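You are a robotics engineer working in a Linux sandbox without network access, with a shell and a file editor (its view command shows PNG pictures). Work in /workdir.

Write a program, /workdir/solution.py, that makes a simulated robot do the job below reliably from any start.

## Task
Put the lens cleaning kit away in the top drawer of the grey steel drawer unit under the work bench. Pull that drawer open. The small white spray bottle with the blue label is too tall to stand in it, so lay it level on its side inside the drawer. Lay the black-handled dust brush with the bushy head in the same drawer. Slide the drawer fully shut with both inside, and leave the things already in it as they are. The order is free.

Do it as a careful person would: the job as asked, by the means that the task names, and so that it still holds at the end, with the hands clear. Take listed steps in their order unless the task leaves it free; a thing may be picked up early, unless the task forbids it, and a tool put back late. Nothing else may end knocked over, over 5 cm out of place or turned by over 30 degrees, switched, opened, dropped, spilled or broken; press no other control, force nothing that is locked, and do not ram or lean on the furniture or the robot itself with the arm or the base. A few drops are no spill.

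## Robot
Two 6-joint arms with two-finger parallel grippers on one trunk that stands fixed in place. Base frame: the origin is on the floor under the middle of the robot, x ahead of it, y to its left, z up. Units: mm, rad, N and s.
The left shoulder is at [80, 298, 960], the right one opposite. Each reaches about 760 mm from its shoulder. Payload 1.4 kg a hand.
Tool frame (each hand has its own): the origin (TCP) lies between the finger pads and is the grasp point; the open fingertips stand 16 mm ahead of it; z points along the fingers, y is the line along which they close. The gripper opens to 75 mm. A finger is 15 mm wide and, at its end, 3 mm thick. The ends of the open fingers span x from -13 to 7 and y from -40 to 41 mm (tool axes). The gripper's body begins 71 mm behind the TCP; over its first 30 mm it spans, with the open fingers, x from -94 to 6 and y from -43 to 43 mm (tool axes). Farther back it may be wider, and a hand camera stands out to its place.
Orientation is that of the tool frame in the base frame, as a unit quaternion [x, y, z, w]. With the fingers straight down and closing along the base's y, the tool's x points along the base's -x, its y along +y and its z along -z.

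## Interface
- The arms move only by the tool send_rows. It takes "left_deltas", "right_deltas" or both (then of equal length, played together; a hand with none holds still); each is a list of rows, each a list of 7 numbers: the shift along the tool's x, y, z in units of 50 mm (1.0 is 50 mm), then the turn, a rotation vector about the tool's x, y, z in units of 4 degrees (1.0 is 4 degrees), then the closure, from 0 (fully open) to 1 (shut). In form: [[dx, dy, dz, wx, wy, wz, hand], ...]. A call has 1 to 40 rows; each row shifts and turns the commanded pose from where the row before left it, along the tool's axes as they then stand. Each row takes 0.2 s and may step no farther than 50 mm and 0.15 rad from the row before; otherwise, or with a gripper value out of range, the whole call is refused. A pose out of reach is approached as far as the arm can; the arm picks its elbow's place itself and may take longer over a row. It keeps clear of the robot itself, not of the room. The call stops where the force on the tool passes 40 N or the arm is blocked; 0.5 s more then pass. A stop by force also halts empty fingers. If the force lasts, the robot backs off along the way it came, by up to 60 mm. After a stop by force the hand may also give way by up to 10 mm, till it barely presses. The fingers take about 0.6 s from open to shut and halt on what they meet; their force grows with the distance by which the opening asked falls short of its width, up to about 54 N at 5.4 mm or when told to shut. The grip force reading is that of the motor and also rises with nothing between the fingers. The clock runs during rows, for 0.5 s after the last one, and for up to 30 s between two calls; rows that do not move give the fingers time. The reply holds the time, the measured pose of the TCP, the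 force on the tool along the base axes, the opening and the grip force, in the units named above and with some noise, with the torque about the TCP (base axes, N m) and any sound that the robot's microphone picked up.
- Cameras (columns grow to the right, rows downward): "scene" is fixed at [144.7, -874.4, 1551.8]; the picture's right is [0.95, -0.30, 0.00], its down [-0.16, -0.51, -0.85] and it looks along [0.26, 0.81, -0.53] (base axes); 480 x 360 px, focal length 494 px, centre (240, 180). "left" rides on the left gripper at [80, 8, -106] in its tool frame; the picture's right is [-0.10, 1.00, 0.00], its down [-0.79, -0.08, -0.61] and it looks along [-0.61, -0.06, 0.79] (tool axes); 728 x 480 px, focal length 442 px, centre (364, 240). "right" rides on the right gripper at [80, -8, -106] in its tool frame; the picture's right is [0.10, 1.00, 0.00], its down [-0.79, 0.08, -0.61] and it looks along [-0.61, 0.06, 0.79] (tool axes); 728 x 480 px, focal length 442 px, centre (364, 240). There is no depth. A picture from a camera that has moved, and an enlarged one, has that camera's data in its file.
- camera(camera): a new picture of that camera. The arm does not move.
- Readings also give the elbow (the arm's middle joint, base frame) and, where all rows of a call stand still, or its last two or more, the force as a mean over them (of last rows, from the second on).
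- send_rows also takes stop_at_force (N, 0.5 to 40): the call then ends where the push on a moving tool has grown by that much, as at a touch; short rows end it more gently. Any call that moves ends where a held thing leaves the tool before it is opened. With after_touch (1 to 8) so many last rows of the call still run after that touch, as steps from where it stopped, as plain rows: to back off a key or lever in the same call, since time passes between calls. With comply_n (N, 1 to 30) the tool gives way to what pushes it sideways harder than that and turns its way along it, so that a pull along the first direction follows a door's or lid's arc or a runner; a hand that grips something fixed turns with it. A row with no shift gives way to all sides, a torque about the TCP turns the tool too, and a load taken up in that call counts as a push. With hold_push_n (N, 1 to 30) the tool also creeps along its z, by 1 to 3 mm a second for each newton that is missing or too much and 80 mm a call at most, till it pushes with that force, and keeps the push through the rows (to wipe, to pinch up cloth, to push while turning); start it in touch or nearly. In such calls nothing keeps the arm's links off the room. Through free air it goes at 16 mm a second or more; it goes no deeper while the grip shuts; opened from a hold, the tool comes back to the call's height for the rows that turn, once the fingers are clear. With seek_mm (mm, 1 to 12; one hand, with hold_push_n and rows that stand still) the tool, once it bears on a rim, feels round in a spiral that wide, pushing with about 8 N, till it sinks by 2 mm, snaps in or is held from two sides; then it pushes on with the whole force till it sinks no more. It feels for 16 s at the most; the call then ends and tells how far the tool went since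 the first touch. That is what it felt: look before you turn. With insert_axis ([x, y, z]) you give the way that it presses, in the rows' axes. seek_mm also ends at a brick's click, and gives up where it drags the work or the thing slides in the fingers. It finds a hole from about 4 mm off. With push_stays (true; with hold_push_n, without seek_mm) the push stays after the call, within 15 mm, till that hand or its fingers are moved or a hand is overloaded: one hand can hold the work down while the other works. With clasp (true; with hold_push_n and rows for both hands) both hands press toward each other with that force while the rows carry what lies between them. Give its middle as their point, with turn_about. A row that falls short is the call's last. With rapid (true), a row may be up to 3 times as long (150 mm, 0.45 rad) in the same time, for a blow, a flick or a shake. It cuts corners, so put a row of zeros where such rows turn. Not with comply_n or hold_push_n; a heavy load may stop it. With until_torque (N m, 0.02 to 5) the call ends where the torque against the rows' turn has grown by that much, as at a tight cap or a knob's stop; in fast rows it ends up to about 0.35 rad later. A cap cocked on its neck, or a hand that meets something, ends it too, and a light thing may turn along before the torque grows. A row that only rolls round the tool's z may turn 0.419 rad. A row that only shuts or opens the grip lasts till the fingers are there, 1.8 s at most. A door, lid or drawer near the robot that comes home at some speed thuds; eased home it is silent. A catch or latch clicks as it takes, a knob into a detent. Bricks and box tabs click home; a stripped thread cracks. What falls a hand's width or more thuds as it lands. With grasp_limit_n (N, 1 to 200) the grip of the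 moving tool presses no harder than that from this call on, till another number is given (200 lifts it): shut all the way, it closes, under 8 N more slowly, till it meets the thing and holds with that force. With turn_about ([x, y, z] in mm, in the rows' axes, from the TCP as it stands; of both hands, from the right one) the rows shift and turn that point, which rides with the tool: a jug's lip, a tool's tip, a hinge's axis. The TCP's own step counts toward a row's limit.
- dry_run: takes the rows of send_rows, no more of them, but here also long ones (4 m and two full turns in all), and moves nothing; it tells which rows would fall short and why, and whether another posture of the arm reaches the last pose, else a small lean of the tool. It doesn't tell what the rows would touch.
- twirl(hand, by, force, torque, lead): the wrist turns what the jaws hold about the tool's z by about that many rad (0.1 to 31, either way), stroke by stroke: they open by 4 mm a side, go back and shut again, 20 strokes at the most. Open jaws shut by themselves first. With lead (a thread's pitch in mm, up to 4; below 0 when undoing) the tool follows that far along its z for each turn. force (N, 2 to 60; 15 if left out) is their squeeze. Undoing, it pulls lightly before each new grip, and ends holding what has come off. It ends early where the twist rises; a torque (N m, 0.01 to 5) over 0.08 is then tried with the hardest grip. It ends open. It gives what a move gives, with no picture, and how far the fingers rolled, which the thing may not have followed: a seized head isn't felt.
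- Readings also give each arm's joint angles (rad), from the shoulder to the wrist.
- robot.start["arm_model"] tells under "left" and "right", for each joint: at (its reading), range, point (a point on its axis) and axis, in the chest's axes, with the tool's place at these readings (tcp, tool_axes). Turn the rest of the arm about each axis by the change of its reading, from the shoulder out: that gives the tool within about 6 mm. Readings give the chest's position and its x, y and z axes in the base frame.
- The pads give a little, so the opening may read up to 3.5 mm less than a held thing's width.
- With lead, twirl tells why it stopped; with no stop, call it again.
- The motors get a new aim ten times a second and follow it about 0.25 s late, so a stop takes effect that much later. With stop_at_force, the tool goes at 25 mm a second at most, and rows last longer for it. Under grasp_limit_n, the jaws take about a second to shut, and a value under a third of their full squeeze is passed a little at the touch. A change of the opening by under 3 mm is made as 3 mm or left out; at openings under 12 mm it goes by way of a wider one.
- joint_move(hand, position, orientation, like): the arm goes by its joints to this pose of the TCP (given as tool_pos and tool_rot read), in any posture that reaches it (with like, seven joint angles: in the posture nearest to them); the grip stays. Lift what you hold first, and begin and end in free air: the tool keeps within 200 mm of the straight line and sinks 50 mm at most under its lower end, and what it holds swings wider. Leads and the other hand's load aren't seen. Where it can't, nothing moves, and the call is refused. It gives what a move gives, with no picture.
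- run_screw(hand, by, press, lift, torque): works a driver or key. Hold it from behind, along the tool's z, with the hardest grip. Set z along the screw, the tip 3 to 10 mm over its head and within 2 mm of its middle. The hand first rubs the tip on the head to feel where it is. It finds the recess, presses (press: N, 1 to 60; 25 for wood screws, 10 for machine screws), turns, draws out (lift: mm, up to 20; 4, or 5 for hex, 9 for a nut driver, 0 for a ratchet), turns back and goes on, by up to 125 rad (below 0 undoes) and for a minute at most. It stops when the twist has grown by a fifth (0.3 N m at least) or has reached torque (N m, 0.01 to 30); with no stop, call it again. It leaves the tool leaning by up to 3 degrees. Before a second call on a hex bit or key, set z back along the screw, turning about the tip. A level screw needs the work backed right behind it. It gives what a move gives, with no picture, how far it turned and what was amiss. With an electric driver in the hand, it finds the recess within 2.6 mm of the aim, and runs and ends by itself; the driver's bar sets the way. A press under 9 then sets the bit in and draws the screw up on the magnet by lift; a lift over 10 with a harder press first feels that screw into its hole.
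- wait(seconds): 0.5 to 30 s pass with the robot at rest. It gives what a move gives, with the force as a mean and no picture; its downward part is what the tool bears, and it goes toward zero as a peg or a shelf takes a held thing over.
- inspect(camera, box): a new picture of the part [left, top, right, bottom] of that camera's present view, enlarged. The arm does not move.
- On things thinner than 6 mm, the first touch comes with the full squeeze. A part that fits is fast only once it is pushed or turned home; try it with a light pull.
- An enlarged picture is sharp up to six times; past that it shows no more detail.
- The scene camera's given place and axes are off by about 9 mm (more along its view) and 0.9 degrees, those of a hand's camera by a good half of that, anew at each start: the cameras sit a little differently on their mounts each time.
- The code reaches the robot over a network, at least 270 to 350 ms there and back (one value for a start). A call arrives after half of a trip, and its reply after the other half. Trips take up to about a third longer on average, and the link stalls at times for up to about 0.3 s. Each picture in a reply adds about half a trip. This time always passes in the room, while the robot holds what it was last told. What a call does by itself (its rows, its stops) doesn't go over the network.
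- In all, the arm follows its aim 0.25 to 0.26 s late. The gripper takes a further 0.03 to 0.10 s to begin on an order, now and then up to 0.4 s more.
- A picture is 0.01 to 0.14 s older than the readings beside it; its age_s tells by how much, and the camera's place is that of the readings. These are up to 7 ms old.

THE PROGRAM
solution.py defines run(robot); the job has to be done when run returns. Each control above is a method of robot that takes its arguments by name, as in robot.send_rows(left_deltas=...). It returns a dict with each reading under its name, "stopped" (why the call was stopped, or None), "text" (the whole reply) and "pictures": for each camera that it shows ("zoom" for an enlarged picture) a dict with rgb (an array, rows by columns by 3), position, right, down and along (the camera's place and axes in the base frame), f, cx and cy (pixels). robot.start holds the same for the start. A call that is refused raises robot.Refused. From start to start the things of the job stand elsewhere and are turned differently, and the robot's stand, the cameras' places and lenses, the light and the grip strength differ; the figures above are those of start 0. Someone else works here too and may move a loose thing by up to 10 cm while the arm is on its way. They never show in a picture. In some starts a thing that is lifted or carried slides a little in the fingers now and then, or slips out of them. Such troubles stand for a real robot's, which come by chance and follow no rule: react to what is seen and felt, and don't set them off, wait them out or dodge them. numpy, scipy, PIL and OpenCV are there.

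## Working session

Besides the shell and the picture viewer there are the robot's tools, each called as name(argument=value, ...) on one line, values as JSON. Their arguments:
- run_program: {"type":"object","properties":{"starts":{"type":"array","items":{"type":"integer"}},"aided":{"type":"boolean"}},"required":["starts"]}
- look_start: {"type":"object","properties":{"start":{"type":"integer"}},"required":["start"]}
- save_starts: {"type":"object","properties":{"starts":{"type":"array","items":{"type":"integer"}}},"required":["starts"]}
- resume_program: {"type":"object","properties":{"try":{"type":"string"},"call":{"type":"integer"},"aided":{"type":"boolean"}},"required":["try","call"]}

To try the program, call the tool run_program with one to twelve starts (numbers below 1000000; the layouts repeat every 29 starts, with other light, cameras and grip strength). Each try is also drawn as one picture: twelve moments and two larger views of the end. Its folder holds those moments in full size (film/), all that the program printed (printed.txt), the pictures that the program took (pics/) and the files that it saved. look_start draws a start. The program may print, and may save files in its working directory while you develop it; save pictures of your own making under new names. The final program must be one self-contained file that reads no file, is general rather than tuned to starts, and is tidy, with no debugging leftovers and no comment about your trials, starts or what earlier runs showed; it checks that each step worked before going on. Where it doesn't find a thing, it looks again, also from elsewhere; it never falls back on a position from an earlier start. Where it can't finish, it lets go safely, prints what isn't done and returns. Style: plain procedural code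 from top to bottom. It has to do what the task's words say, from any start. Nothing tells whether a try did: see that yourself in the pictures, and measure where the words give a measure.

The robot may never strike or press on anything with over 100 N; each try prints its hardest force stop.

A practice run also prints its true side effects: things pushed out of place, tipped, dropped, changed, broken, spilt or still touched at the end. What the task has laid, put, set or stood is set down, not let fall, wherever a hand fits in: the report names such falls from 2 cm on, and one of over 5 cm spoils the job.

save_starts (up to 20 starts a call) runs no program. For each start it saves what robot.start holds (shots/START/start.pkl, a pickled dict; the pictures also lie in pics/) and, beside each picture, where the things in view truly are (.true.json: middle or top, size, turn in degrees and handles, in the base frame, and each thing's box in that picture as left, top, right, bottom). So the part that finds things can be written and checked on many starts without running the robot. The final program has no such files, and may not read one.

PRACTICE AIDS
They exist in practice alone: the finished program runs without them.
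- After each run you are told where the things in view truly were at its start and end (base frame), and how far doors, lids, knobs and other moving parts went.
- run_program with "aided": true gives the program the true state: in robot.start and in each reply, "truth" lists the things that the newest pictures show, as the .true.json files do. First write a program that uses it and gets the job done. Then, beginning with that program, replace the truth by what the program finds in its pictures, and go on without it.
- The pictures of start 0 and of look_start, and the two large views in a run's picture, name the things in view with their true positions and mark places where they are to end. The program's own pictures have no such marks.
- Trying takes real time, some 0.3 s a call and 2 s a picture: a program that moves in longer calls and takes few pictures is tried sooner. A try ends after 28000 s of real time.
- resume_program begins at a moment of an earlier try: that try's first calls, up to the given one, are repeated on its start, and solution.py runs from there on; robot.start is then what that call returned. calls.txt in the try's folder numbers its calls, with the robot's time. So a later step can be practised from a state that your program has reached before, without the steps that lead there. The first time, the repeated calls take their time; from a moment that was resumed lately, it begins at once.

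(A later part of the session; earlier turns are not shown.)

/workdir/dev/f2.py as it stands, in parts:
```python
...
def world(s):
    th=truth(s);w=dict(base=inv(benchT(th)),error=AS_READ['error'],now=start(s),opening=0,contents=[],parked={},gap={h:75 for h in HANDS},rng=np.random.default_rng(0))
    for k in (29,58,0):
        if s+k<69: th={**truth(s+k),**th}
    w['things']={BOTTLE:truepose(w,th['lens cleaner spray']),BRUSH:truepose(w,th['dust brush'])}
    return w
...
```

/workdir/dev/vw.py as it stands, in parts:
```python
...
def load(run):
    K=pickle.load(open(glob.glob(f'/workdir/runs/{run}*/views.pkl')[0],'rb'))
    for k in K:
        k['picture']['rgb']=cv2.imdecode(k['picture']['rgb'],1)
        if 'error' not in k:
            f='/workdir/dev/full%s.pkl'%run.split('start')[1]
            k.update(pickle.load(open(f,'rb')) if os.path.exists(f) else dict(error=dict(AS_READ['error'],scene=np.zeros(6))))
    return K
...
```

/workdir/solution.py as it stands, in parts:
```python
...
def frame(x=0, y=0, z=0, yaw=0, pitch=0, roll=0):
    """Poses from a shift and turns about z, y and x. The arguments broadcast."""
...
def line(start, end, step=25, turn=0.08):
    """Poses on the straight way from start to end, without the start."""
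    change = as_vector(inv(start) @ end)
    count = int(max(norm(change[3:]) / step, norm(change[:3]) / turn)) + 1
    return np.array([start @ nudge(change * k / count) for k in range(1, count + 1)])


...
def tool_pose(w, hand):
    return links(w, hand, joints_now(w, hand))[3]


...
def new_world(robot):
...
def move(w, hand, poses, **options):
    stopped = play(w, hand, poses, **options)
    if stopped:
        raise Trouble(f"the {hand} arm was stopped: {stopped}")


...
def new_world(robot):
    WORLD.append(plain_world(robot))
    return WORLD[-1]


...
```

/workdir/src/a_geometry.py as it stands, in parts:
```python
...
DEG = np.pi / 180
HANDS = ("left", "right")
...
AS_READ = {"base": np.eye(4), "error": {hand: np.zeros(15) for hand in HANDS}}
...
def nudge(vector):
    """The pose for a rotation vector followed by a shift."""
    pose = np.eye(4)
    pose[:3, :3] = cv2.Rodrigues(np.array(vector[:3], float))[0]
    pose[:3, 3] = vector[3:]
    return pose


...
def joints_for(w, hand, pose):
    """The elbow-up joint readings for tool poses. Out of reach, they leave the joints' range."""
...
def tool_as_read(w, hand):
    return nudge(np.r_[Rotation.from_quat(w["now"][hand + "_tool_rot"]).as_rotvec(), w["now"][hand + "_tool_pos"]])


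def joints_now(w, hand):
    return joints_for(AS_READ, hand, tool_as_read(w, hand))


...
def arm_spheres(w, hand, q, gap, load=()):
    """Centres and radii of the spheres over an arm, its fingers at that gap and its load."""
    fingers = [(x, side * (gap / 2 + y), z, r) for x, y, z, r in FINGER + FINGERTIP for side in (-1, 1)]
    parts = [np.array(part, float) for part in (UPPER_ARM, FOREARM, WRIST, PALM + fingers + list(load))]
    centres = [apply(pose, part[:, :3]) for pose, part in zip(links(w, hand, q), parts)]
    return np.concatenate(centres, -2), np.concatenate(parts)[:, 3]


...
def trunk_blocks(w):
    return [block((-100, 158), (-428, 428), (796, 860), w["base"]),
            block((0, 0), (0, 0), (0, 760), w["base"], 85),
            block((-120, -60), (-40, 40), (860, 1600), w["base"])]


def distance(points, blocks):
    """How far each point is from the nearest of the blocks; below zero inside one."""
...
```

```bash
cd /workdir/dev && python3 - <<'EOF'
import pickle
C=pickle.load(open('/workdir/runs/012_start5/calls.pkl','rb'))
for i in (31,32,17,58): print(i,C[i][1]['text'],'\n',list(C[i][1].keys()))
C=pickle.load(open('/workdir/runs/012_start1/calls.pkl','rb'))
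print(C[53][1]['text'])
EOF
cut -c1-200 ../runs/012_start2/log.txt | grep -v -e calibrated -e "view [0-7] "
```

```text
31 time_s: 125.2
left_tool_pos: [339.5, -9.6, 622.8]
left_tool_rot: [0.637, 0.677, 0.22, 0.296]
left_wrist_force: [1.1, -1.8, -3.4]
left_wrist_torque: [-0.05, 0.03, -0.01]
left_grip_width: 39.9
left_gripper_force: 0.0
left_joint angles: [1.114, 1.203, 0.0, 1.859, -0.391, 2.185, -0.546]
left_elbow: [177.1, 61.0, 1055.0]
left hand out of reach, approached as far as the arm can: row 4 (row 4: the arm would meet the robot's body; short by 8.0 mm and 0.0 rad)
right_tool_pos: [310.8, -554.9, 1340.5]
right_tool_rot: [0.279, 0.663, -0.267, 0.641]
right_wrist_force: [0.6, 0.3, 0.9]
right_wrist_torque: [-0.03, 0.04, 0.03]
right_grip_width: 74.9
right_gripper_force: 0.0
right_joint angles: [-0.794, -0.297, 0.0, 1.311, 0.593, 1.571, 0.003]
right_elbow: [20.0, -259.1, 1212.0]
left joints allow a turn about the tool's z of: [0.0, -2.618]
chest position: [0.0, 0.1, 960.1]
chest axes: [[1.0, 0.0, 0.0], [0.0, 1.0, 0.0], [0.0, 0.0, 1.0]]
stops so far: 1, the hardest at 40 N 
 ['stopped', 'text', 'time_s', 'left_tool_pos', 'left_tool_rot', 'left_wrist_force', 'left_wrist_torque', 'left_grip_width', 'left_gripper_force', 'left_joint angles', 'left_elbow', 'left hand out of reach, approached as far as the arm can', 'right_tool_pos', 'right_tool_rot', 'right_wrist_force', 'right_wrist_torque', 'right_grip_width', 'right_gripper_force', 'right_joint angles', 'right_elbow', "left joints allow a turn about the tool's z of", 'chest position', 'chest axes', 'stops so far', 'truth']
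32 time_s: 126.3
left_tool_pos: [338.2, -8.3, 623.0]
left_tool_rot: [0.638, 0.677, 0.22, 0.293]
left_wrist_force: [1.5, -0.6, -3.0]
left_wrist_torque: [-0.06, 0.05, -0.05]
left_grip_width: 39.9
left_gripper_force: 0.0
left_joint angles: [1.115, 1.201, 0.0, 1.866, -0.389, 2.185, -0.545]
left_elbow: [177.1, 61.0, 1055.0]
left hand out of reach, approached as far as the arm can: row 1 (row 1: the arm would meet the robot's body; short by 6.0 mm and 0.0 rad)
right_tool_pos: [310.8, -554.9, 1340.5]
right_tool_rot: [0.279, 0.663, -0.267, 0.641]
right_wrist_force: [1.0, 0.0, 0.2]
right_wrist_torque: [-0.01, -0.01, 0.02]
right_grip_width: 74.9
right_gripper_force: 0.2
right_joint angles: [-0.794, -0.297, 0.0, 1.311, 0.593, 1.571, 0.003]
right_elbow: [20.0, -259.1, 1212.0]
left joints allow a turn about the tool's z of: [0.0, -2.618]
chest position: [0.0, 0.1, 960.1]
chest axes: [[1.0, 0.0, 0.0], [0.0, 1.0, 0.0], [0.0, 0.0, 1.0]]
stops so far: 1, the hardest at 40 N 
 ['stopped', 'text', 'time_s', 'left_tool_pos', 'left_tool_rot', 'left_wrist_force', 'left_wrist_torque', 'left_grip_width', 'left_gripper_force', 'left_joint angles', 'left_elbow', 'left hand out of reach, approached as far as the arm can', 'right_tool_pos', 'right_tool_rot', 'right_wrist_force', 'right_wrist_torque', 'right_grip_width', 'right_gripper_force', 'right_joint angles', 'right_elbow', "left joints allow a turn about the tool's z of", 'chest position', 'chest axes', 'stops so far', 'truth']
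17 time_s: 101.5
left_tool_pos: [536.8, 11.6, 632.0]
left_tool_rot: [0.566, 0.621, 0.426, 0.335]
left_wrist_force: [0.2, -0.2, -0.3]
left_wrist_torque: [0.07, -0.04, 0.12]
left_grip_width: 39.9
left_gripper_force: 0.0
left_joint angles: [0.82, 1.611, 0.0, 1.148, -0.504, 2.433, -1.089]
left_elbow: [254.2, 93.0, 948.9]
right_tool_pos: [310.9, -554.9, 1340.5]
right_tool_rot: [0.279, 0.663, -0.267, 0.641]
right_wrist_force: [-0.2, -0.7, 0.6]
right_wrist_torque: [-0.01, -0.04, 0.01]
right_grip_width: 74.9
right_gripper_force: 0.1
right_joint angles: [-0.794, -0.297, 0.0, 1.311, 0.593, 1.571, 0.003]
right_elbow: [20.0, -259.1, 1212.0]
left joints allow a turn about the tool's z of: [0.873, -3.142]
chest position: [-0.1, 0.2, 960.1]
chest axes: [[1.0, 0.0, 0.0002], [0.0, 1.0, 0.0], [-0.0002, 0.0, 1.0]]
stops so far: 1, the hardest at 40 N
stopped in row 3 (left hand): the force on the tool passed its limit at 40 N (the readings are from after the stop); the commanded pose is now the measured one 
 ['stopped', 'text', 'time_s', 'left_tool_pos', 'left_tool_rot', 'left_wrist_force', 'left_wrist_torque', 'left_grip_width', 'left_gripper_force', 'left_joint angles', 'left_elbow', 'right_tool_pos', 'right_tool_rot', 'right_wrist_force', 'right_wrist_torque', 'right_grip_width', 'right_gripper_force', 'right_joint angles', 'right_elbow', "left joints allow a turn about the tool's z of", 'chest position', 'chest axes', 'stops so far', 'stopped in row 3 (left hand)', 'truth']
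58 time_s: 190.9
left_tool_pos: [367.2, -17.4, 611.4]
left_tool_rot: [0.694, 0.716, 0.009, 0.081]
left_wrist_force: [-3.9, 1.2, 1.4]
left_mean force: [-4.17, 2.21, 3.34]
left_wrist_torque: [0.07, -1.64, 0.65]
left_grip_width: 13.5
left_gripper_force: 0.1
left_joint angles: [0.876, 1.251, 0.0, 1.412, 0.321, 1.606, -0.665]
left_elbow: [233.0, 92.1, 1043.0]
right_tool_pos: [310.8, -554.9, 1340.5]
right_tool_rot: [0.279, 0.663, -0.267, 0.641]
right_wrist_force: [-0.2, 0.0, -1.0]
right_mean force: [0.09, -0.04, 0.07]
right_wrist_torque: [0.0, 0.01, 0.0]
right_grip_width: 74.9
right_gripper_force: 0.1
right_joint angles: [-0.794, -0.297, 0.0, 1.311, 0.593, 1.571, 0.003]
right_elbow: [20.0, -259.1, 1212.0]
left joints allow a turn about the tool's z of: [1.222, -2.793]
chest position: [-0.1, 0.1, 960.1]
chest axes: [[1.0, 0.0, 0.0001], [0.0, 1.0, 0.0], [-0.0001, 0.0, 1.0]]
stops so far: 1, the hardest at 40 N 
 ['stopped', 'text', 'time_s', 'left_tool_pos', 'left_tool_rot', 'left_wrist_force', 'left_mean force', 'left_wrist_torque', 'left_grip_width', 'left_gripper_force', 'left_joint angles', 'left_elbow', 'right_tool_pos', 'right_tool_rot', 'right_wrist_force', 'right_mean force', 'right_wrist_torque', 'right_grip_width', 'right_gripper_force', 'right_joint angles', 'right_elbow', "left joints allow a turn about the tool's z of", 'chest position', 'chest axes', 'stops so far', 'truth']
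time_s: 195.6
left_tool_pos: [191.9, 633.2, 1341.9]
left_tool_rot: [-0.406, 0.594, 0.394, 0.571]
left_wrist_force: [1.1, 0.6, -0.3]
left_wrist_torque: [0.01, 0.01, -0.04]
left_grip_width: 74.7
left_gripper_force: 0.1
left_joint angles: [-1.185, -0.288, 0.0, 1.295, 0.6, 1.588, -0.003]
left_elbow: [38.8, 248.8, 1212.8]
right_tool_pos: [656.1, 24.2, 888.7]
right_tool_rot: [0.457, 0.768, 0.242, 0.379]
right_wrist_force: [-1.6, -0.6, -0.1]
right_wrist_torque: [-0.03, 0.03, -0.03]
right_grip_width: 19.4
right_gripper_force: 0.0
right_joint angles: [0.534, 1.038, 0.0, 0.944, 0.291, 1.967, 1.422]
right_elbow: [273.1, -174.2, 1093.9]
right joints allow a turn about the tool's z of: [0.524, -0.873]
chest position: [-0.1, -0.0, 960.0]
chest axes: [[1.0, 0.0, 0.0], [0.0, 1.0, 0.0], [0.0, 0.0, 1.0]]
stopped in row 21 (right hand): the held thing left the tool; the commanded pose is now the measured one
0s found left F [-0.5  0.2  1. ] w 75.0
    stand error [-3.2 -2.1] -0.4 error [ 0.1 -0.   0.  -1.3  2.1 -2.  -6.5 -0.6 -2.2] [-0.1  0.1  0.  -0.1  0.4  1.9  0.6 -1.3 -1.9]
71s found right F [-0.2  0.4  0.3] w 75.0
    stand error [-3.9 -1.4] -0.2 error [-0.1 -0.6  0.7 -1.2  2.3 -2.1 -3.5 -0.3 -3. ] [ 0.2 -0.3  0.7 -0.1  0.9  2.2  5.2 -2.8 -0.2]
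      view 8 left top dr [208.5  -2.3 560. ] 0.0 lens c [ 47.3  37.2 801. ] 0 dust b [132.1 -76.2 756. ] 0
80s survey left 0.2 ['spray bottle', 'dust brush'] F [-0.  -1.2  1.6] w 75.0
80s stroke right 10 [ -2. -30. 595.] [-322.  -30.  595.] F [ 0.7 -0.6  1.5] w 75.0
98s gripped right [0.9 1.4 3.2] F [-1.9 -0.3  1.7] w 9.9
106s moved right [-0.7 -2.6 -0. ] F [ 5.2 -1.1  1.6] w 9.8
108s eased right 320.5 F [ 1.4 -0.1  0.7] w 9.8
      view 9 left top dr [-106.6   -1.5  560. ] 315.0 lens c [ 47.3  37.2 801. ] 0 dust b [132.1 -76.2 756. ] 0
      view 10 right top dr [-106.6   -1.5  560. ] 315.0 lens c [ 47.3  37.2 801. ] 0 dust b [132.1 -76.2 756. ] 0
132s floor right 2 98.0 148.0 F [ 1.5 -0.3 -0.4] w 74.9
132s plan left spray bottle 10.7 tilt -20.0 lean 0.0 off 0.0 F [1.  0.8 1.1] w 75.0
      view 11 left top dr [-106.6   -1.5  560. ] 315.0 lens c [ 47.3  37.2 801. ] 0 dust b [132.1 -76.2 756. ] 0
149s again left spray bottle 100 100 F [1.  8.9 1.7] w 75.0
149s closed in left [0. 0. 0.] F [1.  8.9 1.7] w 75.0
159s gripped left [-0.1  0.5 -2.5] F [-0.8 -4.5  0. ] w 39.0
163s berth left 16.2 [-101.5   70.   563. ] -135.0 F [ 0.8 -2.6 -2.4] w 39.0
      view 12 left top dr [-106.6   -1.5  560. ] 315.0 lens c [-105.7   67.9  670. ] 89 dust b [132.1 -76.2 756. ] 0
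179s in hand left 0 0 [0. 0. 0. 0. 0. 0.] F [-0.8  9.6  3.2] w 39.0
185s   creep left 3.0 0.0 F [0.3 4.6 1.6] w 39.0
186s   creep left 3.7 2.3 F [-0.2 10.5  6.4] w 39.0
187s   creep left 4.1 4.9 F [-0.1  6.2  5.5] w 39.0
188s   creep left 4.5 7.5 F [-0.3  0.3  1.8] w 39.0
188s touched left 2.1 F [-0.3  0.3  1.8] w 39.0
      view 13 left top dr [-106.6   -1.5  560. ] 315.0 lens c [-100.8   67.4  563. ] 90 dust b [132.1 -76.2 756. ] 0
196s again left spray bottle 100 100 F [ 0.6 -2.2 -1.5] w 75.0
196s plan left dust brush 1.6 tilt -0.0 lean 35.0 off -0.0 F [ 0.6 -2.2 -1.5] w 75.0
      view 14 left top dr [-106.6   -1.5  560. ] 315.0 lens c [-100.8   67.4  563. ] 90 dust b [132.1 -76.2 756. ] 0
208s again left dust brush 100 100 F [-2.3  3.3  1.4] w 75.0
208s closed in left [0. 0. 0.] F [-2.3  3.3  1.4] w 75.0
216s   creep left 1.0 2.0 F [ 2.9 -4.7  0.4] w 55.0
217s   creep left 5.1 0.9 F [ 1.7 -1.4  0.3] w 55.0
218s   creep left 5.2 3.8 F [-0.1  1.7  2.1] w 55.0
219s   creep left 9.8 2.2 F [-2.   4.6  1.5] w 55.0
220s   creep left 14.0 1.0 F [-2.9  5.3  1.5] w 55.0
221s   creep left 14.2 3.8 F [-3.5  7.9  2.2] w 55.0
222s   creep left 15.1 5.9 F [ 0.5 -1.4  1.2] w 55.0
222s touched left 7.6 F [ 0.5 -1.4  1.2] w 55.0
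226s gripped left [ 0.9 -5.1  3.3] F [-1.9  4.3  2.1] w 13.1
230s berth left 18.2 [-201.5   90.   553. ] 90.0 F [-1.5  3.4 -0.7] w 13.1
      view 15 left top dr [-106.6   -1.5  560. ] 315.0 lens c [-100.8   67.4  563. ] 90 dust b [-198.2   91.   662. ] 84
245s in hand left 0 0 [ 0.  0.  0.  0.  0. -0.] F [ 0.7 -0.1  0.8] w 13.1
252s   creep left 0.3 2.7 F [-1.1  5.6  5.3] w 13.1
252s   creep left 1.2 4.8 F [-1.7 10.5  8.8] w 13.1
254s   creep left 1.2 7.8 F [-1.   5.6  8.1] w 13.1
254s touched left 6.1 F [-1.   5.6  8.1] w 13.1
      view 16 left top dr [-106.6   -1.5  560. ] 315.0 lens c [-100.8   67.4  563. ] 90 dust b [-195.4   92.5  554. ] 90
261s again left dust brush 100 100 F [ 1.4 -2.1 -2.6] w 74.9
      view 17 left top dr [-106.6   -1.5  560. ] 315.0 lens c [-100.8   67.4  563. ] 90 dust b [-195.4   92.5  554. ] 90
264s again left spray bottle 100 100 F [-0.5  0.8 -0.7] w 74.9
264s again left dust brush 100 100 F [-0.5  0.8 -0.7] w 74.9
264s stroke right 10 [-322.5  -30.   595. ] [ -2. -30. 595.] F [ 1.3 -0.1 -2.5] w 74.9
292s gripped right [ 2.6 -0.9  0.8] F [-0.2 -0.2  0.6] w 9.9
300s moved right [-22.7   1.1   0.5] F [-6.4  0.4  6.8] w 9.8
301s   creep right 4.6 -0.6 F [-6.5  1.6  6. ] w 9.8
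302s   creep right 10.2 -2.2 F [-3.3  0.4  5.3] w 9.8
303s   creep right 18.1 -6.1 F [-1.3  1.5  4.9] w 9.9
304s   creep right 23.1 -7.1 F [-1.3  0.8  2.2] w 9.8 heard: thud
305s   creep right 23.5 -3.5 F [-8.7  2.6  9.1] w 9.8
306s   creep right 24.2 -0.2 F [-12.8   2.4  11. ] w 9.8
307s   creep right 24.6 3.4 F [-16.6   1.7  13.1] w 9.8
308s   creep right 24.9 7.1 F [-22.    2.2  16.2] w 9.8
309s eased right 0 F [-0.5  0.2  1.4] w 9.8
      view 18 right top dr [207.8  -3.1 560. ] 0.2 lens c [215.1  66.  563. ] 90 dust b [119.6  91.7 554. ] 90
323s label right 1 82.84792 F [ 0.8 -0.5 -2.6] w 74.7
```

```bash
cd /workdir/dev && cat > fr.py <<'EOF'
from f2 import *
def series(run):
    C=pickle.load(open(glob.glob(f'/workdir/runs/{run}*/calls.pkl')[0],'rb'));w={'now':C[0][1]}
    aim={h:tool_as_read(w,h) for h in HANDS};out=[]
    for i,(a,r) in enumerate(C[1:],1):
        h='left' if 'left_deltas' in a else 'right';before=joints_now(w,h);w['now']=r;P=[aim[h]]
        for row in a[h+'_deltas']: P.append(P[-1]@nudge(np.r_[np.array(row[3:6])*4*DEG,np.array(row[:3])*50]))
        aim[h]=P[-1];Q=joints_for(AS_READ,h,np.array(P))
        bad='out of reach' in r['text']
        if r['stopped'] or bad: aim[h]=tool_as_read(w,h)
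        out.append(dict(i=i,h=h,Q=Q,q0=before,q=joints_now(w,h),stop=bool(r['stopped']),bad=bad,t=r['time_s'],w=r[h+'_grip_width'],cl=a[h+'_deltas'][-1][6],F=np.array(r[h+'_wrist_force'])))
    return out
if __name__=='__main__':
  for run in sys.argv[1:]:
    print(run)
    for s in series(run):
        if len(s['Q'])>8 and not s['stop']:
            d=s['Q'][-1]-s['Q'][-6]
            print(s['i'],s['h'][0],'cl%.1f'%s['cl'],' '.join(f"{'+' if x>0.03 else '-' if x<-0.03 else '.'}{1000*e:5.0f}" for x,e in zip(d,s['Q'][-1]-s['q'])),'  q',s['q']*10,'BAD'*s['bad'])
EOF
python3 fr.py 012_start2 012_start28
```

```text
012_start2
1 l cl0.0 -   -6 -   -3 +    0 -    0 +    5 -  -13   q [ -6.   -1.5  20.7  10.7   1.  -11.6] 
2 l cl0.0 -   -4 +   11 +    6 -  -12 +    3 -  -10   q [ -8.7   7.9  21.9  -0.1   4.3 -15.6] 
3 l cl0.0 +    4 -   -9 +    9 +   -2 +    3 +    8   q [ -5.8   6.2  14.8  12.8   0.8 -10.6] 
4 l cl0.0 -   -3 -   -1 +    5 +    9 +    8 +    3   q [-8.5 -2.9 23.6 11.  12.4  7.1] 
5 l cl0.0 -    1 +    3 .    6 .  -13 -  -10 +   11   q [-16.   -0.7  23.6  12.2   8.7  10.2] 
6 l cl0.0 +    2 -   -4 -  -11 -   -3 -   -6 -   -8   q [ 6.  -3.  13.1  6.   0.1  0.1] 
7 r cl0.0 .    2 .   -5 +   -1 -    1 +    6 -   -8   q [ 6.3  2.9 20.4  4.1  0.9 -0.8] 
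8 r cl0.0 -   -3 +   17 -  -19 +   11 +    8 -   -9   q [-1.5  7.6 13.4  8.6  4.9 -9.2] 
9 r cl0.0 +    5 +   -3 -   22 +   -9 -  -10 +    4   q [ 9.   9.3  8.3 12.1 -2.7  1.5] 
10 r cl0.0 .    6 .    5 +   -4 -    2 -  -11 -    1   q [-3.4  8.4 26.5 -9.7  6.  -9.3] 
11 l cl0.0 -   -1 +   10 +    3 +   -4 +    8 +   17   q [-8.   0.3 18.4  9.5  7.5 17. ] 
12 l cl0.0 +    4 -   -5 -    9 -  -16 -   -7 -  -10   q [ 6.  -2.9 12.9  6.2  0.1  0.1] 
13 r cl0.5 +    4 +    6 -    2 .   -6 .    0 +    2   q [  3.6  16.9  13.1 -10.4   5.1  13.9] 
17 r cl1.0 -   -7 .    5 +    6 -    1 +   19 -  -21   q [ -0.2  14.4  23.4 -12.2   6.6   9.1] 
23 l cl0.0 -    1 +   12 +    3 +    6 -   -8 -   -3   q [ -3.8   5.6  14.5  12.6  -4.  -12.3] 
24 r cl0.0 +    1 .   -3 +    5 .   -7 +    7 -  -12   q [  3.6   0.2  23.5   3.4  -8.2 -11. ] 
25 r cl0.0 +   -0 -    2 +    3 -  -15 +    7 -   -9   q [  6.5  -0.6  24.8   1.9  -3.7 -16.4] 
26 r cl0.0 -   -6 -   -9 -    1 +    2 +   10 +    8   q [-5.9 -2.9 13.   6.  -0.1 -0.1] 
27 l cl0.0 .    9 +    3 -    7 +  -17 .  -10 +   23   q [ -7.6  10.6  10.8  10.5  11.9 -15.8] 
38 l cl1.0 -   -3 +   14 -  -16 +   12 +   32 -  -12   q [-14.    5.2  16.1   9.4  11.1   0.3] 
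39 l cl1.0 +    4 +   11 .  -15 .    7 -    5 +    8   q [-8.1 13.3 10.4  9.   3.4  7.8] 
49 l cl0.3 .    1 -  -16 +    9 +    2 .   -0 .   -4   q [-8.1 13.7  9.8  9.2  3.6  8. ] 
51 l cl0.0 +    2 +   15 +   -2 -    1 +    4 +    5   q [-3.7 10.7  9.2  5.3 -1.9 16.3] 
71 l cl1.0 +    4 +   20 -  -32 -   18 -  -16 -   -1   q [ -2.8   5.8  14.1   5.7 -12.1  -2.5] 
72 l cl1.0 -    1 +   20 .  -13 +   10 +    1 +    9   q [-7.6 11.5 13.2  6.9 -2.4  1.1] 
81 l cl0.6 .    1 -  -17 +    1 +   10 .    2 .   -3   q [-7.6 11.9 12.9  7.1 -2.4  1.3] 
83 l cl0.0 -   -5 .   -0 -  -14 +    6 +    4 +    8   q [-8.8 11.8 11.  10.4  2.4  1.9] 
84 l cl0.0 +    3 -   -3 +    2 -   -8 -   -5 .   -8   q [ 6.  -3.  13.   6.1  0.   0.1] 
85 r cl0.5 +    4 +    8 +   -4 .    1 .   -0 .    1   q [ -4.   10.2  23.3 -11.3   7.6   7.3] 
93 r cl1.0 +    4 +   23 -  -24 +   13 -  -30 .  -15   q [ 3.9 17.9 11.1 -9.4  5.  14.1] 
107 r cl0.0 +   -0 -  -16 +    9 +    4 +   13 +   -6   q [ 7.3  7.  18.6  0.5  3.1 16.3] 
108 r cl0.0 -   -1 -   -7 -   -8 +    8 -   -1 -   -7   q [-6.  -2.9 13.1  5.9  0.   0.1] 
012_start28
1 l cl0.0 +    4 +   22 -  -14 -   -2 -   -8 +    5   q [-1.1 12.1  8.8  7.  -3.5  9.8] 
2 l cl0.0 +    4 -  -14 +   12 -  -20 -   -7 -  -12   q [ 2.3  8.  21.3 -1.9 -6.5  8. ] 
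3 l cl0.0 -   -8 -   -9 .    2 +   -2 +   11 -   -7   q [-10.5   3.   20.8   4.6   3.8  -1.3] 
4 l cl0.0 +    3 -   -7 .   -1 -   -7 -   -7 +    5   q [-1.6  1.3 21.4  2.9 -1.2  8.7] 
5 l cl0.0 +    1 -    0 -  -16 +    8 .    6 -   -4   q [ 6.  -3.  13.2  5.9 -0.1  0. ] 
6 r cl0.0 +    4 +   19 -  -13 -   -1 -   -7 +    3   q [ 7.3  9.  10.5 10.2 -2.1 17.5] 
7 r cl0.0 .   -3 -  -17 +   13 -  -12 .    2 -   -4   q [ 7.4  2.6 23.8  0.6 -1.6 16.3] 
8 r cl0.0 +    8 +   19 +   -5 .   -0 -  -12 -    6   q [10.1  9.7 19.1  1.5 -5.8  8.5] 
9 r cl0.0 .    4 .   19 -  -17 +   13 +    7 -    4   q [13.1  8.3 13.1 10.7 -9.9 -2.6] 
11 r cl0.0 .    6 +   15 +    0 -    1 .   -8 +   11   q [ 8.1  4.8 17.1  3.  -2.2 11.8] 
13 r cl0.0 -   -3 .   21 -  -27 +   20 +    5 .    7   q [ 7.3  6.2 14.1  7.9 -1.9 16.7] 
14 r cl0.0 .   10 -   -7 +   -2 .    5 -  -13 -    3   q [  8.8   0.6  17.8   8.7  -7.7 -15.6] 
15 r cl0.0 -   -5 +   15 -  -15 +   18 +    9 .    8   q [  5.    6.    8.1  11.6  -4.1 -15.7] 
16 r cl0.0 -  -10 -  -17 +   20 -  -15 +    7 +    5   q [-5.9 -2.8 12.8  6.2 -0.1 -0.1] 
17 l cl0.5 -   -3 +    9 -   -0 -  -12 +    1 -   -3   q [ -3.7  16.4  14.3 -11.4  -4.9 -14. ] 
23 l cl1.0 +    6 .   -3 +   10 .   18 -    1 +   17   q [  1.4  13.7  23.  -11.4  -7.2  -7.9] 
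29 r cl0.0 +    3 +    9 .    2 +    6 .   -3 +    4   q [ 9.7  7.3 13.3 11.1 -1.3  3.7] 
30 l cl0.0 -   -6 +   13 -  -10 +    6 +    3 +    7   q [-3.1  8.  13.8  9.2  0.2  2.9] 
31 l cl0.0 +    7 -   -2 .   -7 -   -7 .   -3 -   -3   q [ 5.9 -3.  13.1  6.1  0.   0. ] 
32 r cl0.0 -   -4 +   15 .   -5 -  -14 -   -6 -   -2   q [ 4.4  9.3 13.2 -3.1 -3.7  2.6] 
44 r cl1.0 +    5 +    9 -  -11 -  -11 +    6 -   -1   q [ 8.6  9.7  7.9  9.3  2.4 -1.2] 
45 r cl1.0 .   -1 +    9 +  -23 +   16 -  -22 -    4   q [  9.3  13.3  10.4   7.7  -3.8 -12.5] 
55 r cl0.3 .   -1 -   -7 +  -16 +   18 .  -11 .    6   q [  9.3  13.5  10.3   7.6  -4.1 -12.6] 
57 r cl0.0 -   -1 -  -20 +    7 .    8 -  -13 +    9   q [ 4.1  3.9 16.3  1.8 -2.8  7.6] 
74 r cl1.0 .    4 .   13 -  -12 +   15 +    1 +   16   q [ 8.6  5.3 16.9  5.9 -6.8 -8.7] 
75 r cl1.0 .   -3 +   20 -  -26 -    4 -   -8 +    8   q [ 8.3 13.  10.2  1.5 -2.7  5. ] 
85 r cl0.6 .   -1 -  -16 +   -5 +   14 .   -2 .   -1   q [ 8.3 13.4  9.8  1.3 -2.8  5. ] 
87 r cl0.0 -   -1 .  -11 -  -17 +    8 +    3 -    2   q [ 7.6 12.9  8.  10.5  0.5  2. ] 
88 r cl0.0 -   -8 -   -5 .   -4 -   -1 +    4 .   -1   q [-5.8 -2.8 13.1  6.2 -0.1  0. ] 
90 l cl0.5 -   -7 +    7 +   -1 -    3 -   -8 +    8   q [  3.7  14.   23.7 -12.   -9.7  -6.4] 
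95 l cl1.0 -   -8 +   10 -  -16 +    8 +    9 .   -4   q [ -3.9  17.4  12.5 -10.7  -4.7 -14.2] 
110 l cl0.0 -   -2 +   29 -  -46 -   23 -  -16 -    7   q [  0.4  13.5   8.    6.7  -8.6 -17.7] 
111 l cl0.0 +    3 -    1 +  -11 .    4 +    4 +    7   q [10.   1.  13.1  6.  -0.  -0.1] 
```

```bash
cd /workdir/dev && cat > t20.py <<'EOF'
from fr import *
for run in ['012_start5','012_start1','012_start2','012_start28']:
    w=pickle.load(open(glob.glob(f'/workdir/runs/{run}*/world.pkl')[0],'rb'))
    R=dict(AS_READ)
    for s in series(run):
        c,r=arm_spheres(R,s['h'],s['Q'][1:],75);d=distance(c,trunk_blocks(R))-r
        c2,r2=arm_spheres(w,s['h'],s['Q'][1:],75);d2=distance(c2,trunk_blocks(w))-r2
        if d.min()<25 or s['bad']: print(run,s['i'],s['h'],'BAD'*s['bad'],d.min(1)[-4:],d.min().round(),np.unravel_index(d.argmin(),d.shape)[1],'true',d2.min().round(),s['q'])
EOF
python3 t20.py
```

```text
012_start5 27 left  [26.1 21.7] 22.0 6 true 33.0 [-1.1  1.3  1.7 -0.3  0.6  0.5]
012_start5 31 left BAD [20.7 13.9  7.3  2.1] 2.0 6 true 14.0 [-1.1  1.2  1.9 -0.4  0.6  0.5]
012_start5 32 left BAD [4.  1.4] 1.0 6 true 13.0 [-1.1  1.2  1.9 -0.4  0.6  0.5]
012_start5 33 left BAD [3.8 1.4] 1.0 6 true 13.0 [-1.1  1.2  1.9 -0.4  0.6  0.5]
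012_start5 34 left BAD [3.8 1.4] 1.0 6 true 13.0 [-1.1  1.2  1.9 -0.4  0.6  0.5]
012_start5 35 left  [186.4 182.4 178.  169.4] 21.0 6 true 34.0 [-0.8  0.6  1.9  0.1  0.1  1. ]
012_start1 16 right  [48.  41.9 34.3 24.9] 25.0 1 true 25.0 [ 0.8  1.8  0.7 -0.1 -0.8 -0.9]
012_start1 17 right  [24.9 24.9 24.9] 25.0 1 true 25.0 [ 0.8  1.8  0.6 -0.2 -0.8 -0.9]
012_start2 24 right  [176.  170.2 165.3 161.4] 24.0 7 true 27.0 [ 0.4  0.   2.3  0.3 -0.8 -1.1]
012_start2 86 right  [49.4 37.2 28.8 24.5] 24.0 7 true 28.0 [-0.2  1.3  2.5 -1.2  0.8  0.7]
012_start2 87 right  [22.3] 22.0 7 true 26.0 [-0.2  1.4  2.5 -1.2  0.8  0.7]
012_start2 88 right  [24.3] 24.0 7 true 27.0 [-0.2  1.4  2.5 -1.2  0.8  0.7]
012_start28 9 right  [69.4 65.6 62.1 59.3] 25.0 21 true 37.0 [ 1.3  0.8  1.3  1.1 -1.  -0.3]
```

```bash
cd /workdir && cp solution.py dev/sol_012.py && cat src/[a-f]_*.py > solution.py && cat >> solution.py <<'EOF'

def log(*a): pass
def log_view(*a): pass
def run(robot):
    np.set_printoptions(precision=1, suppress=True, linewidth=200)
    w = new_world(robot)
    h = "right"
    def show(tag):
        print(tag, w["now"]["time_s"], tool_as_read(w, h)[:3, 3], "aim", w["aim"][h][:3, 3], 1000 * (joints_for(AS_READ, h, w["aim"][h]) - joints_now(w, h)), w["now"]["stopped"])
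    move(w, h, line(tool_pose(w, h), frame(60, -150, 150) @ tool_pose(w, h)))
    show("moved")
    for k in range(3):
        r = w["now"]
        w["aim"][h] = tool_as_read(w, h)
        w["now"] = robot.joint_move(hand=h, position=list(r[h + "_tool_pos"]), orientation=list(r[h + "_tool_rot"]), like=list(r[h + "_joint angles"]))
        show("joint_move")
        if k == 0: print(w["now"]["text"][-500:])
        move(w, h, line(tool_pose(w, h), frame(40, -40, -40 + 40 * k) @ tool_pose(w, h)), from_aim=True)
        show("moved")
    for k in range(6):
        start = tool_pose(w, h)
        move(w, h, line(start, frame(0, 0, -60 if k % 2 else 60) @ start), from_aim=True)
        show("updown")
    print(robot.dry_run(right_deltas=[[0, 0, 0, 0, 0, 0, 0]] * 2))
EOF
echo ok
```

```text
ok
```

run_program(starts=[1], aided=true)

```text
start 1: the program ran to its end; ended at 19 s after 14 calls; force stops 0; side effects: none; picture: runs/013_start1/film.png
truly, at the start (base frame, mm): top drawer middle [758.0, 8.0, 560.0], slid to 0.0 (shut 0.0, open 380.0); lens cleaner spray middle [689.0, 18.0, 801.0], turned -176.0 degrees; dust brush middle [644.0, -147.0, 756.0], turned 103.0 degrees; lens cleaner pump head middle [689.0, 18.0, 875.0], slid to -0.0 (shut 0.0, open 5.0)
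truly, at the end (base frame, mm): top drawer middle [758.0, 8.0, 560.0], slid to 0.0 (shut 0.0, open 380.0); lens cleaner spray middle [689.0, 18.0, 801.0], turned -176.0 degrees; dust brush middle [644.0, -147.0, 756.0], turned 103.0 degrees; lens cleaner pump head middle [689.0, 18.0, 875.0], slid to -0.0 (shut 0.0, open 5.0)
truly, parts that move: top drawer slides from 0 (shut) to 380 (open) mm: 0 at the start, 0 to 0 on the way, 0 at the end; lens cleaner pump head slides from 0 (shut) to 5 (open) mm: -0 at the start, -0 to -0 on the way, -0 at the end
018.9] [0. 0. 0. 0. 0. 0.] None
joint_move 3.2 [ 348.1 -188.8 1018.7] aim [ 348.1 -189.  1018.9] [-1.7  1.1 -1.9  2.1  2.5 -1.7] None
t angles: [0.478, 0.162, 0.0, 1.611, 1.37, 1.578, 0.476]
left_elbow: [114.9, 270.8, 1221.0]
right_tool_pos: [348.1, -188.8, 1018.7]
right_tool_rot: [-0.001, 1.0, -0.006, 0.0]
right_wrist_force: [0.2, 0.0, -0.5]
right_wrist_torque: [0.0, 0.0, 0.03]
right_grip_width: 75.1
right_gripper_force: 0.1
right_joint angles: [0.328, 0.325, 0.0, 1.292, 1.531, 1.581, 0.326]
right_elbow: [158.1, -266.1, 1210.1]
chest position: [-0.1, -0.0, 960.0]
chest axes: [[1.0, 0.0, 0.0], [0.0, 1.0, 0.0], [0.0, 0.0, 1.0]]
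moved 4.7 [ 387.  -228.9  984.6] aim [ 388.1 -228.8  978.7] [ -0.4   8.7  12.  -14.9   1.2  -4.3] None
joint_move 5.7 [ 386.9 -228.7  984.8] aim [ 387.  -228.9  984.6] [-1.   2.1 -1.9  1.7  0.4  1. ] None
moved 7.2 [ 425.7 -266.6  987.2] aim [ 426.9 -268.7  984.8] [-6.2 12.2 -8.1  3.6  2.7 -8.2] None
joint_move 8.2 [ 425.9 -266.3  987.3] aim [ 425.7 -266.6  987.2] [-1.6  0.9 -0.7  1.6  2.2 -1.5] None
moved 9.3 [ 432.  -272.1  995.4] aim [ 458.4 -306.2 1021.8] [ -82.   362.1 -764.6  409.     2.1  -84. ] None
updown 10.8 [ 405.7 -240.  1004.5] aim [ 405.7 -240.  1004.5] [0. 0. 0. 0. 0. 0.] None
updown 12.2 [ 408.1 -238.7  948.4] aim [ 405.7 -240.   944.5] [-1.5  0.2 16.8 -6.9 -0.3 -7.4] None
updown 13.7 [ 408.2 -238.5 1014.2] aim [ 408.1 -238.7 1008.4] [ 0.  22.7 -6.7 10.3  0.4 -5.8] None
updown 15.1 [ 411.6 -238.2  958.2] aim [ 408.2 -238.5  954.2] [  1.   -8.1  28.5 -14.5   1.1  -6.9] None
updown 16.6 [ 410.9 -238.2 1021.6] aim [ 411.6 -238.2 1018.2] [ -0.6  27.  -23.8  20.7   2.3  -6.4] None
updown 18.1 [ 412.9 -238.   965.9] aim [ 410.9 -238.2  961.6] [ 0.3  1.3 16.1 -7.7  2.  -7.5] None
{'stopped': None, 'text': 'every row is in reach', 'every row is in reach': '', 'truth': [{'name': 'top drawer', 'centre': [758.0, 8.0, 560.0], 'handles': [[547.0, 29.0, 595.0]], 'moves': 'slides', 'axis': [-1.0, 0.1, 0.0], 'now': 0.0, 'shut_open': [0.0, 380.0]}, {'name': 'lens cleaner spray', 'centre': [689.0, 18.0, 801.0], 'size': [40.0, 40.0, 122.0], 'yaw': -176.0, 'tilt': 0, 'foot_top_z': [740.0, 862.0]}, {'name': 'dust brush', 'centre': [644.0, -147.0, 756.0], 'size': [173.0, 31.0, 31.0], 'yaw': 103.0, 'tilt': 0, 'foot_top_z': [740.0, 771.0]}, {'name': 'lens cleaner pump head', 'centre': [689.0, 18.0, 875.0], 'handles': [[689.0, 18.0, 883.0]], 'moves': 'slides', 'axis': [0.0, 0.0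, -1.0], 'now': -0.0, 'shut_open': [0.0, 5.0]}], 'pictures': {}}
```

```bash
cd /workdir/dev && export OMP_NUM_THREADS=1 && python3 vw.py 2 012_start1:9,10 012_start2:9,10 012_start5:9,10 012_start28:12,13 && echo done
```

```text
done
```

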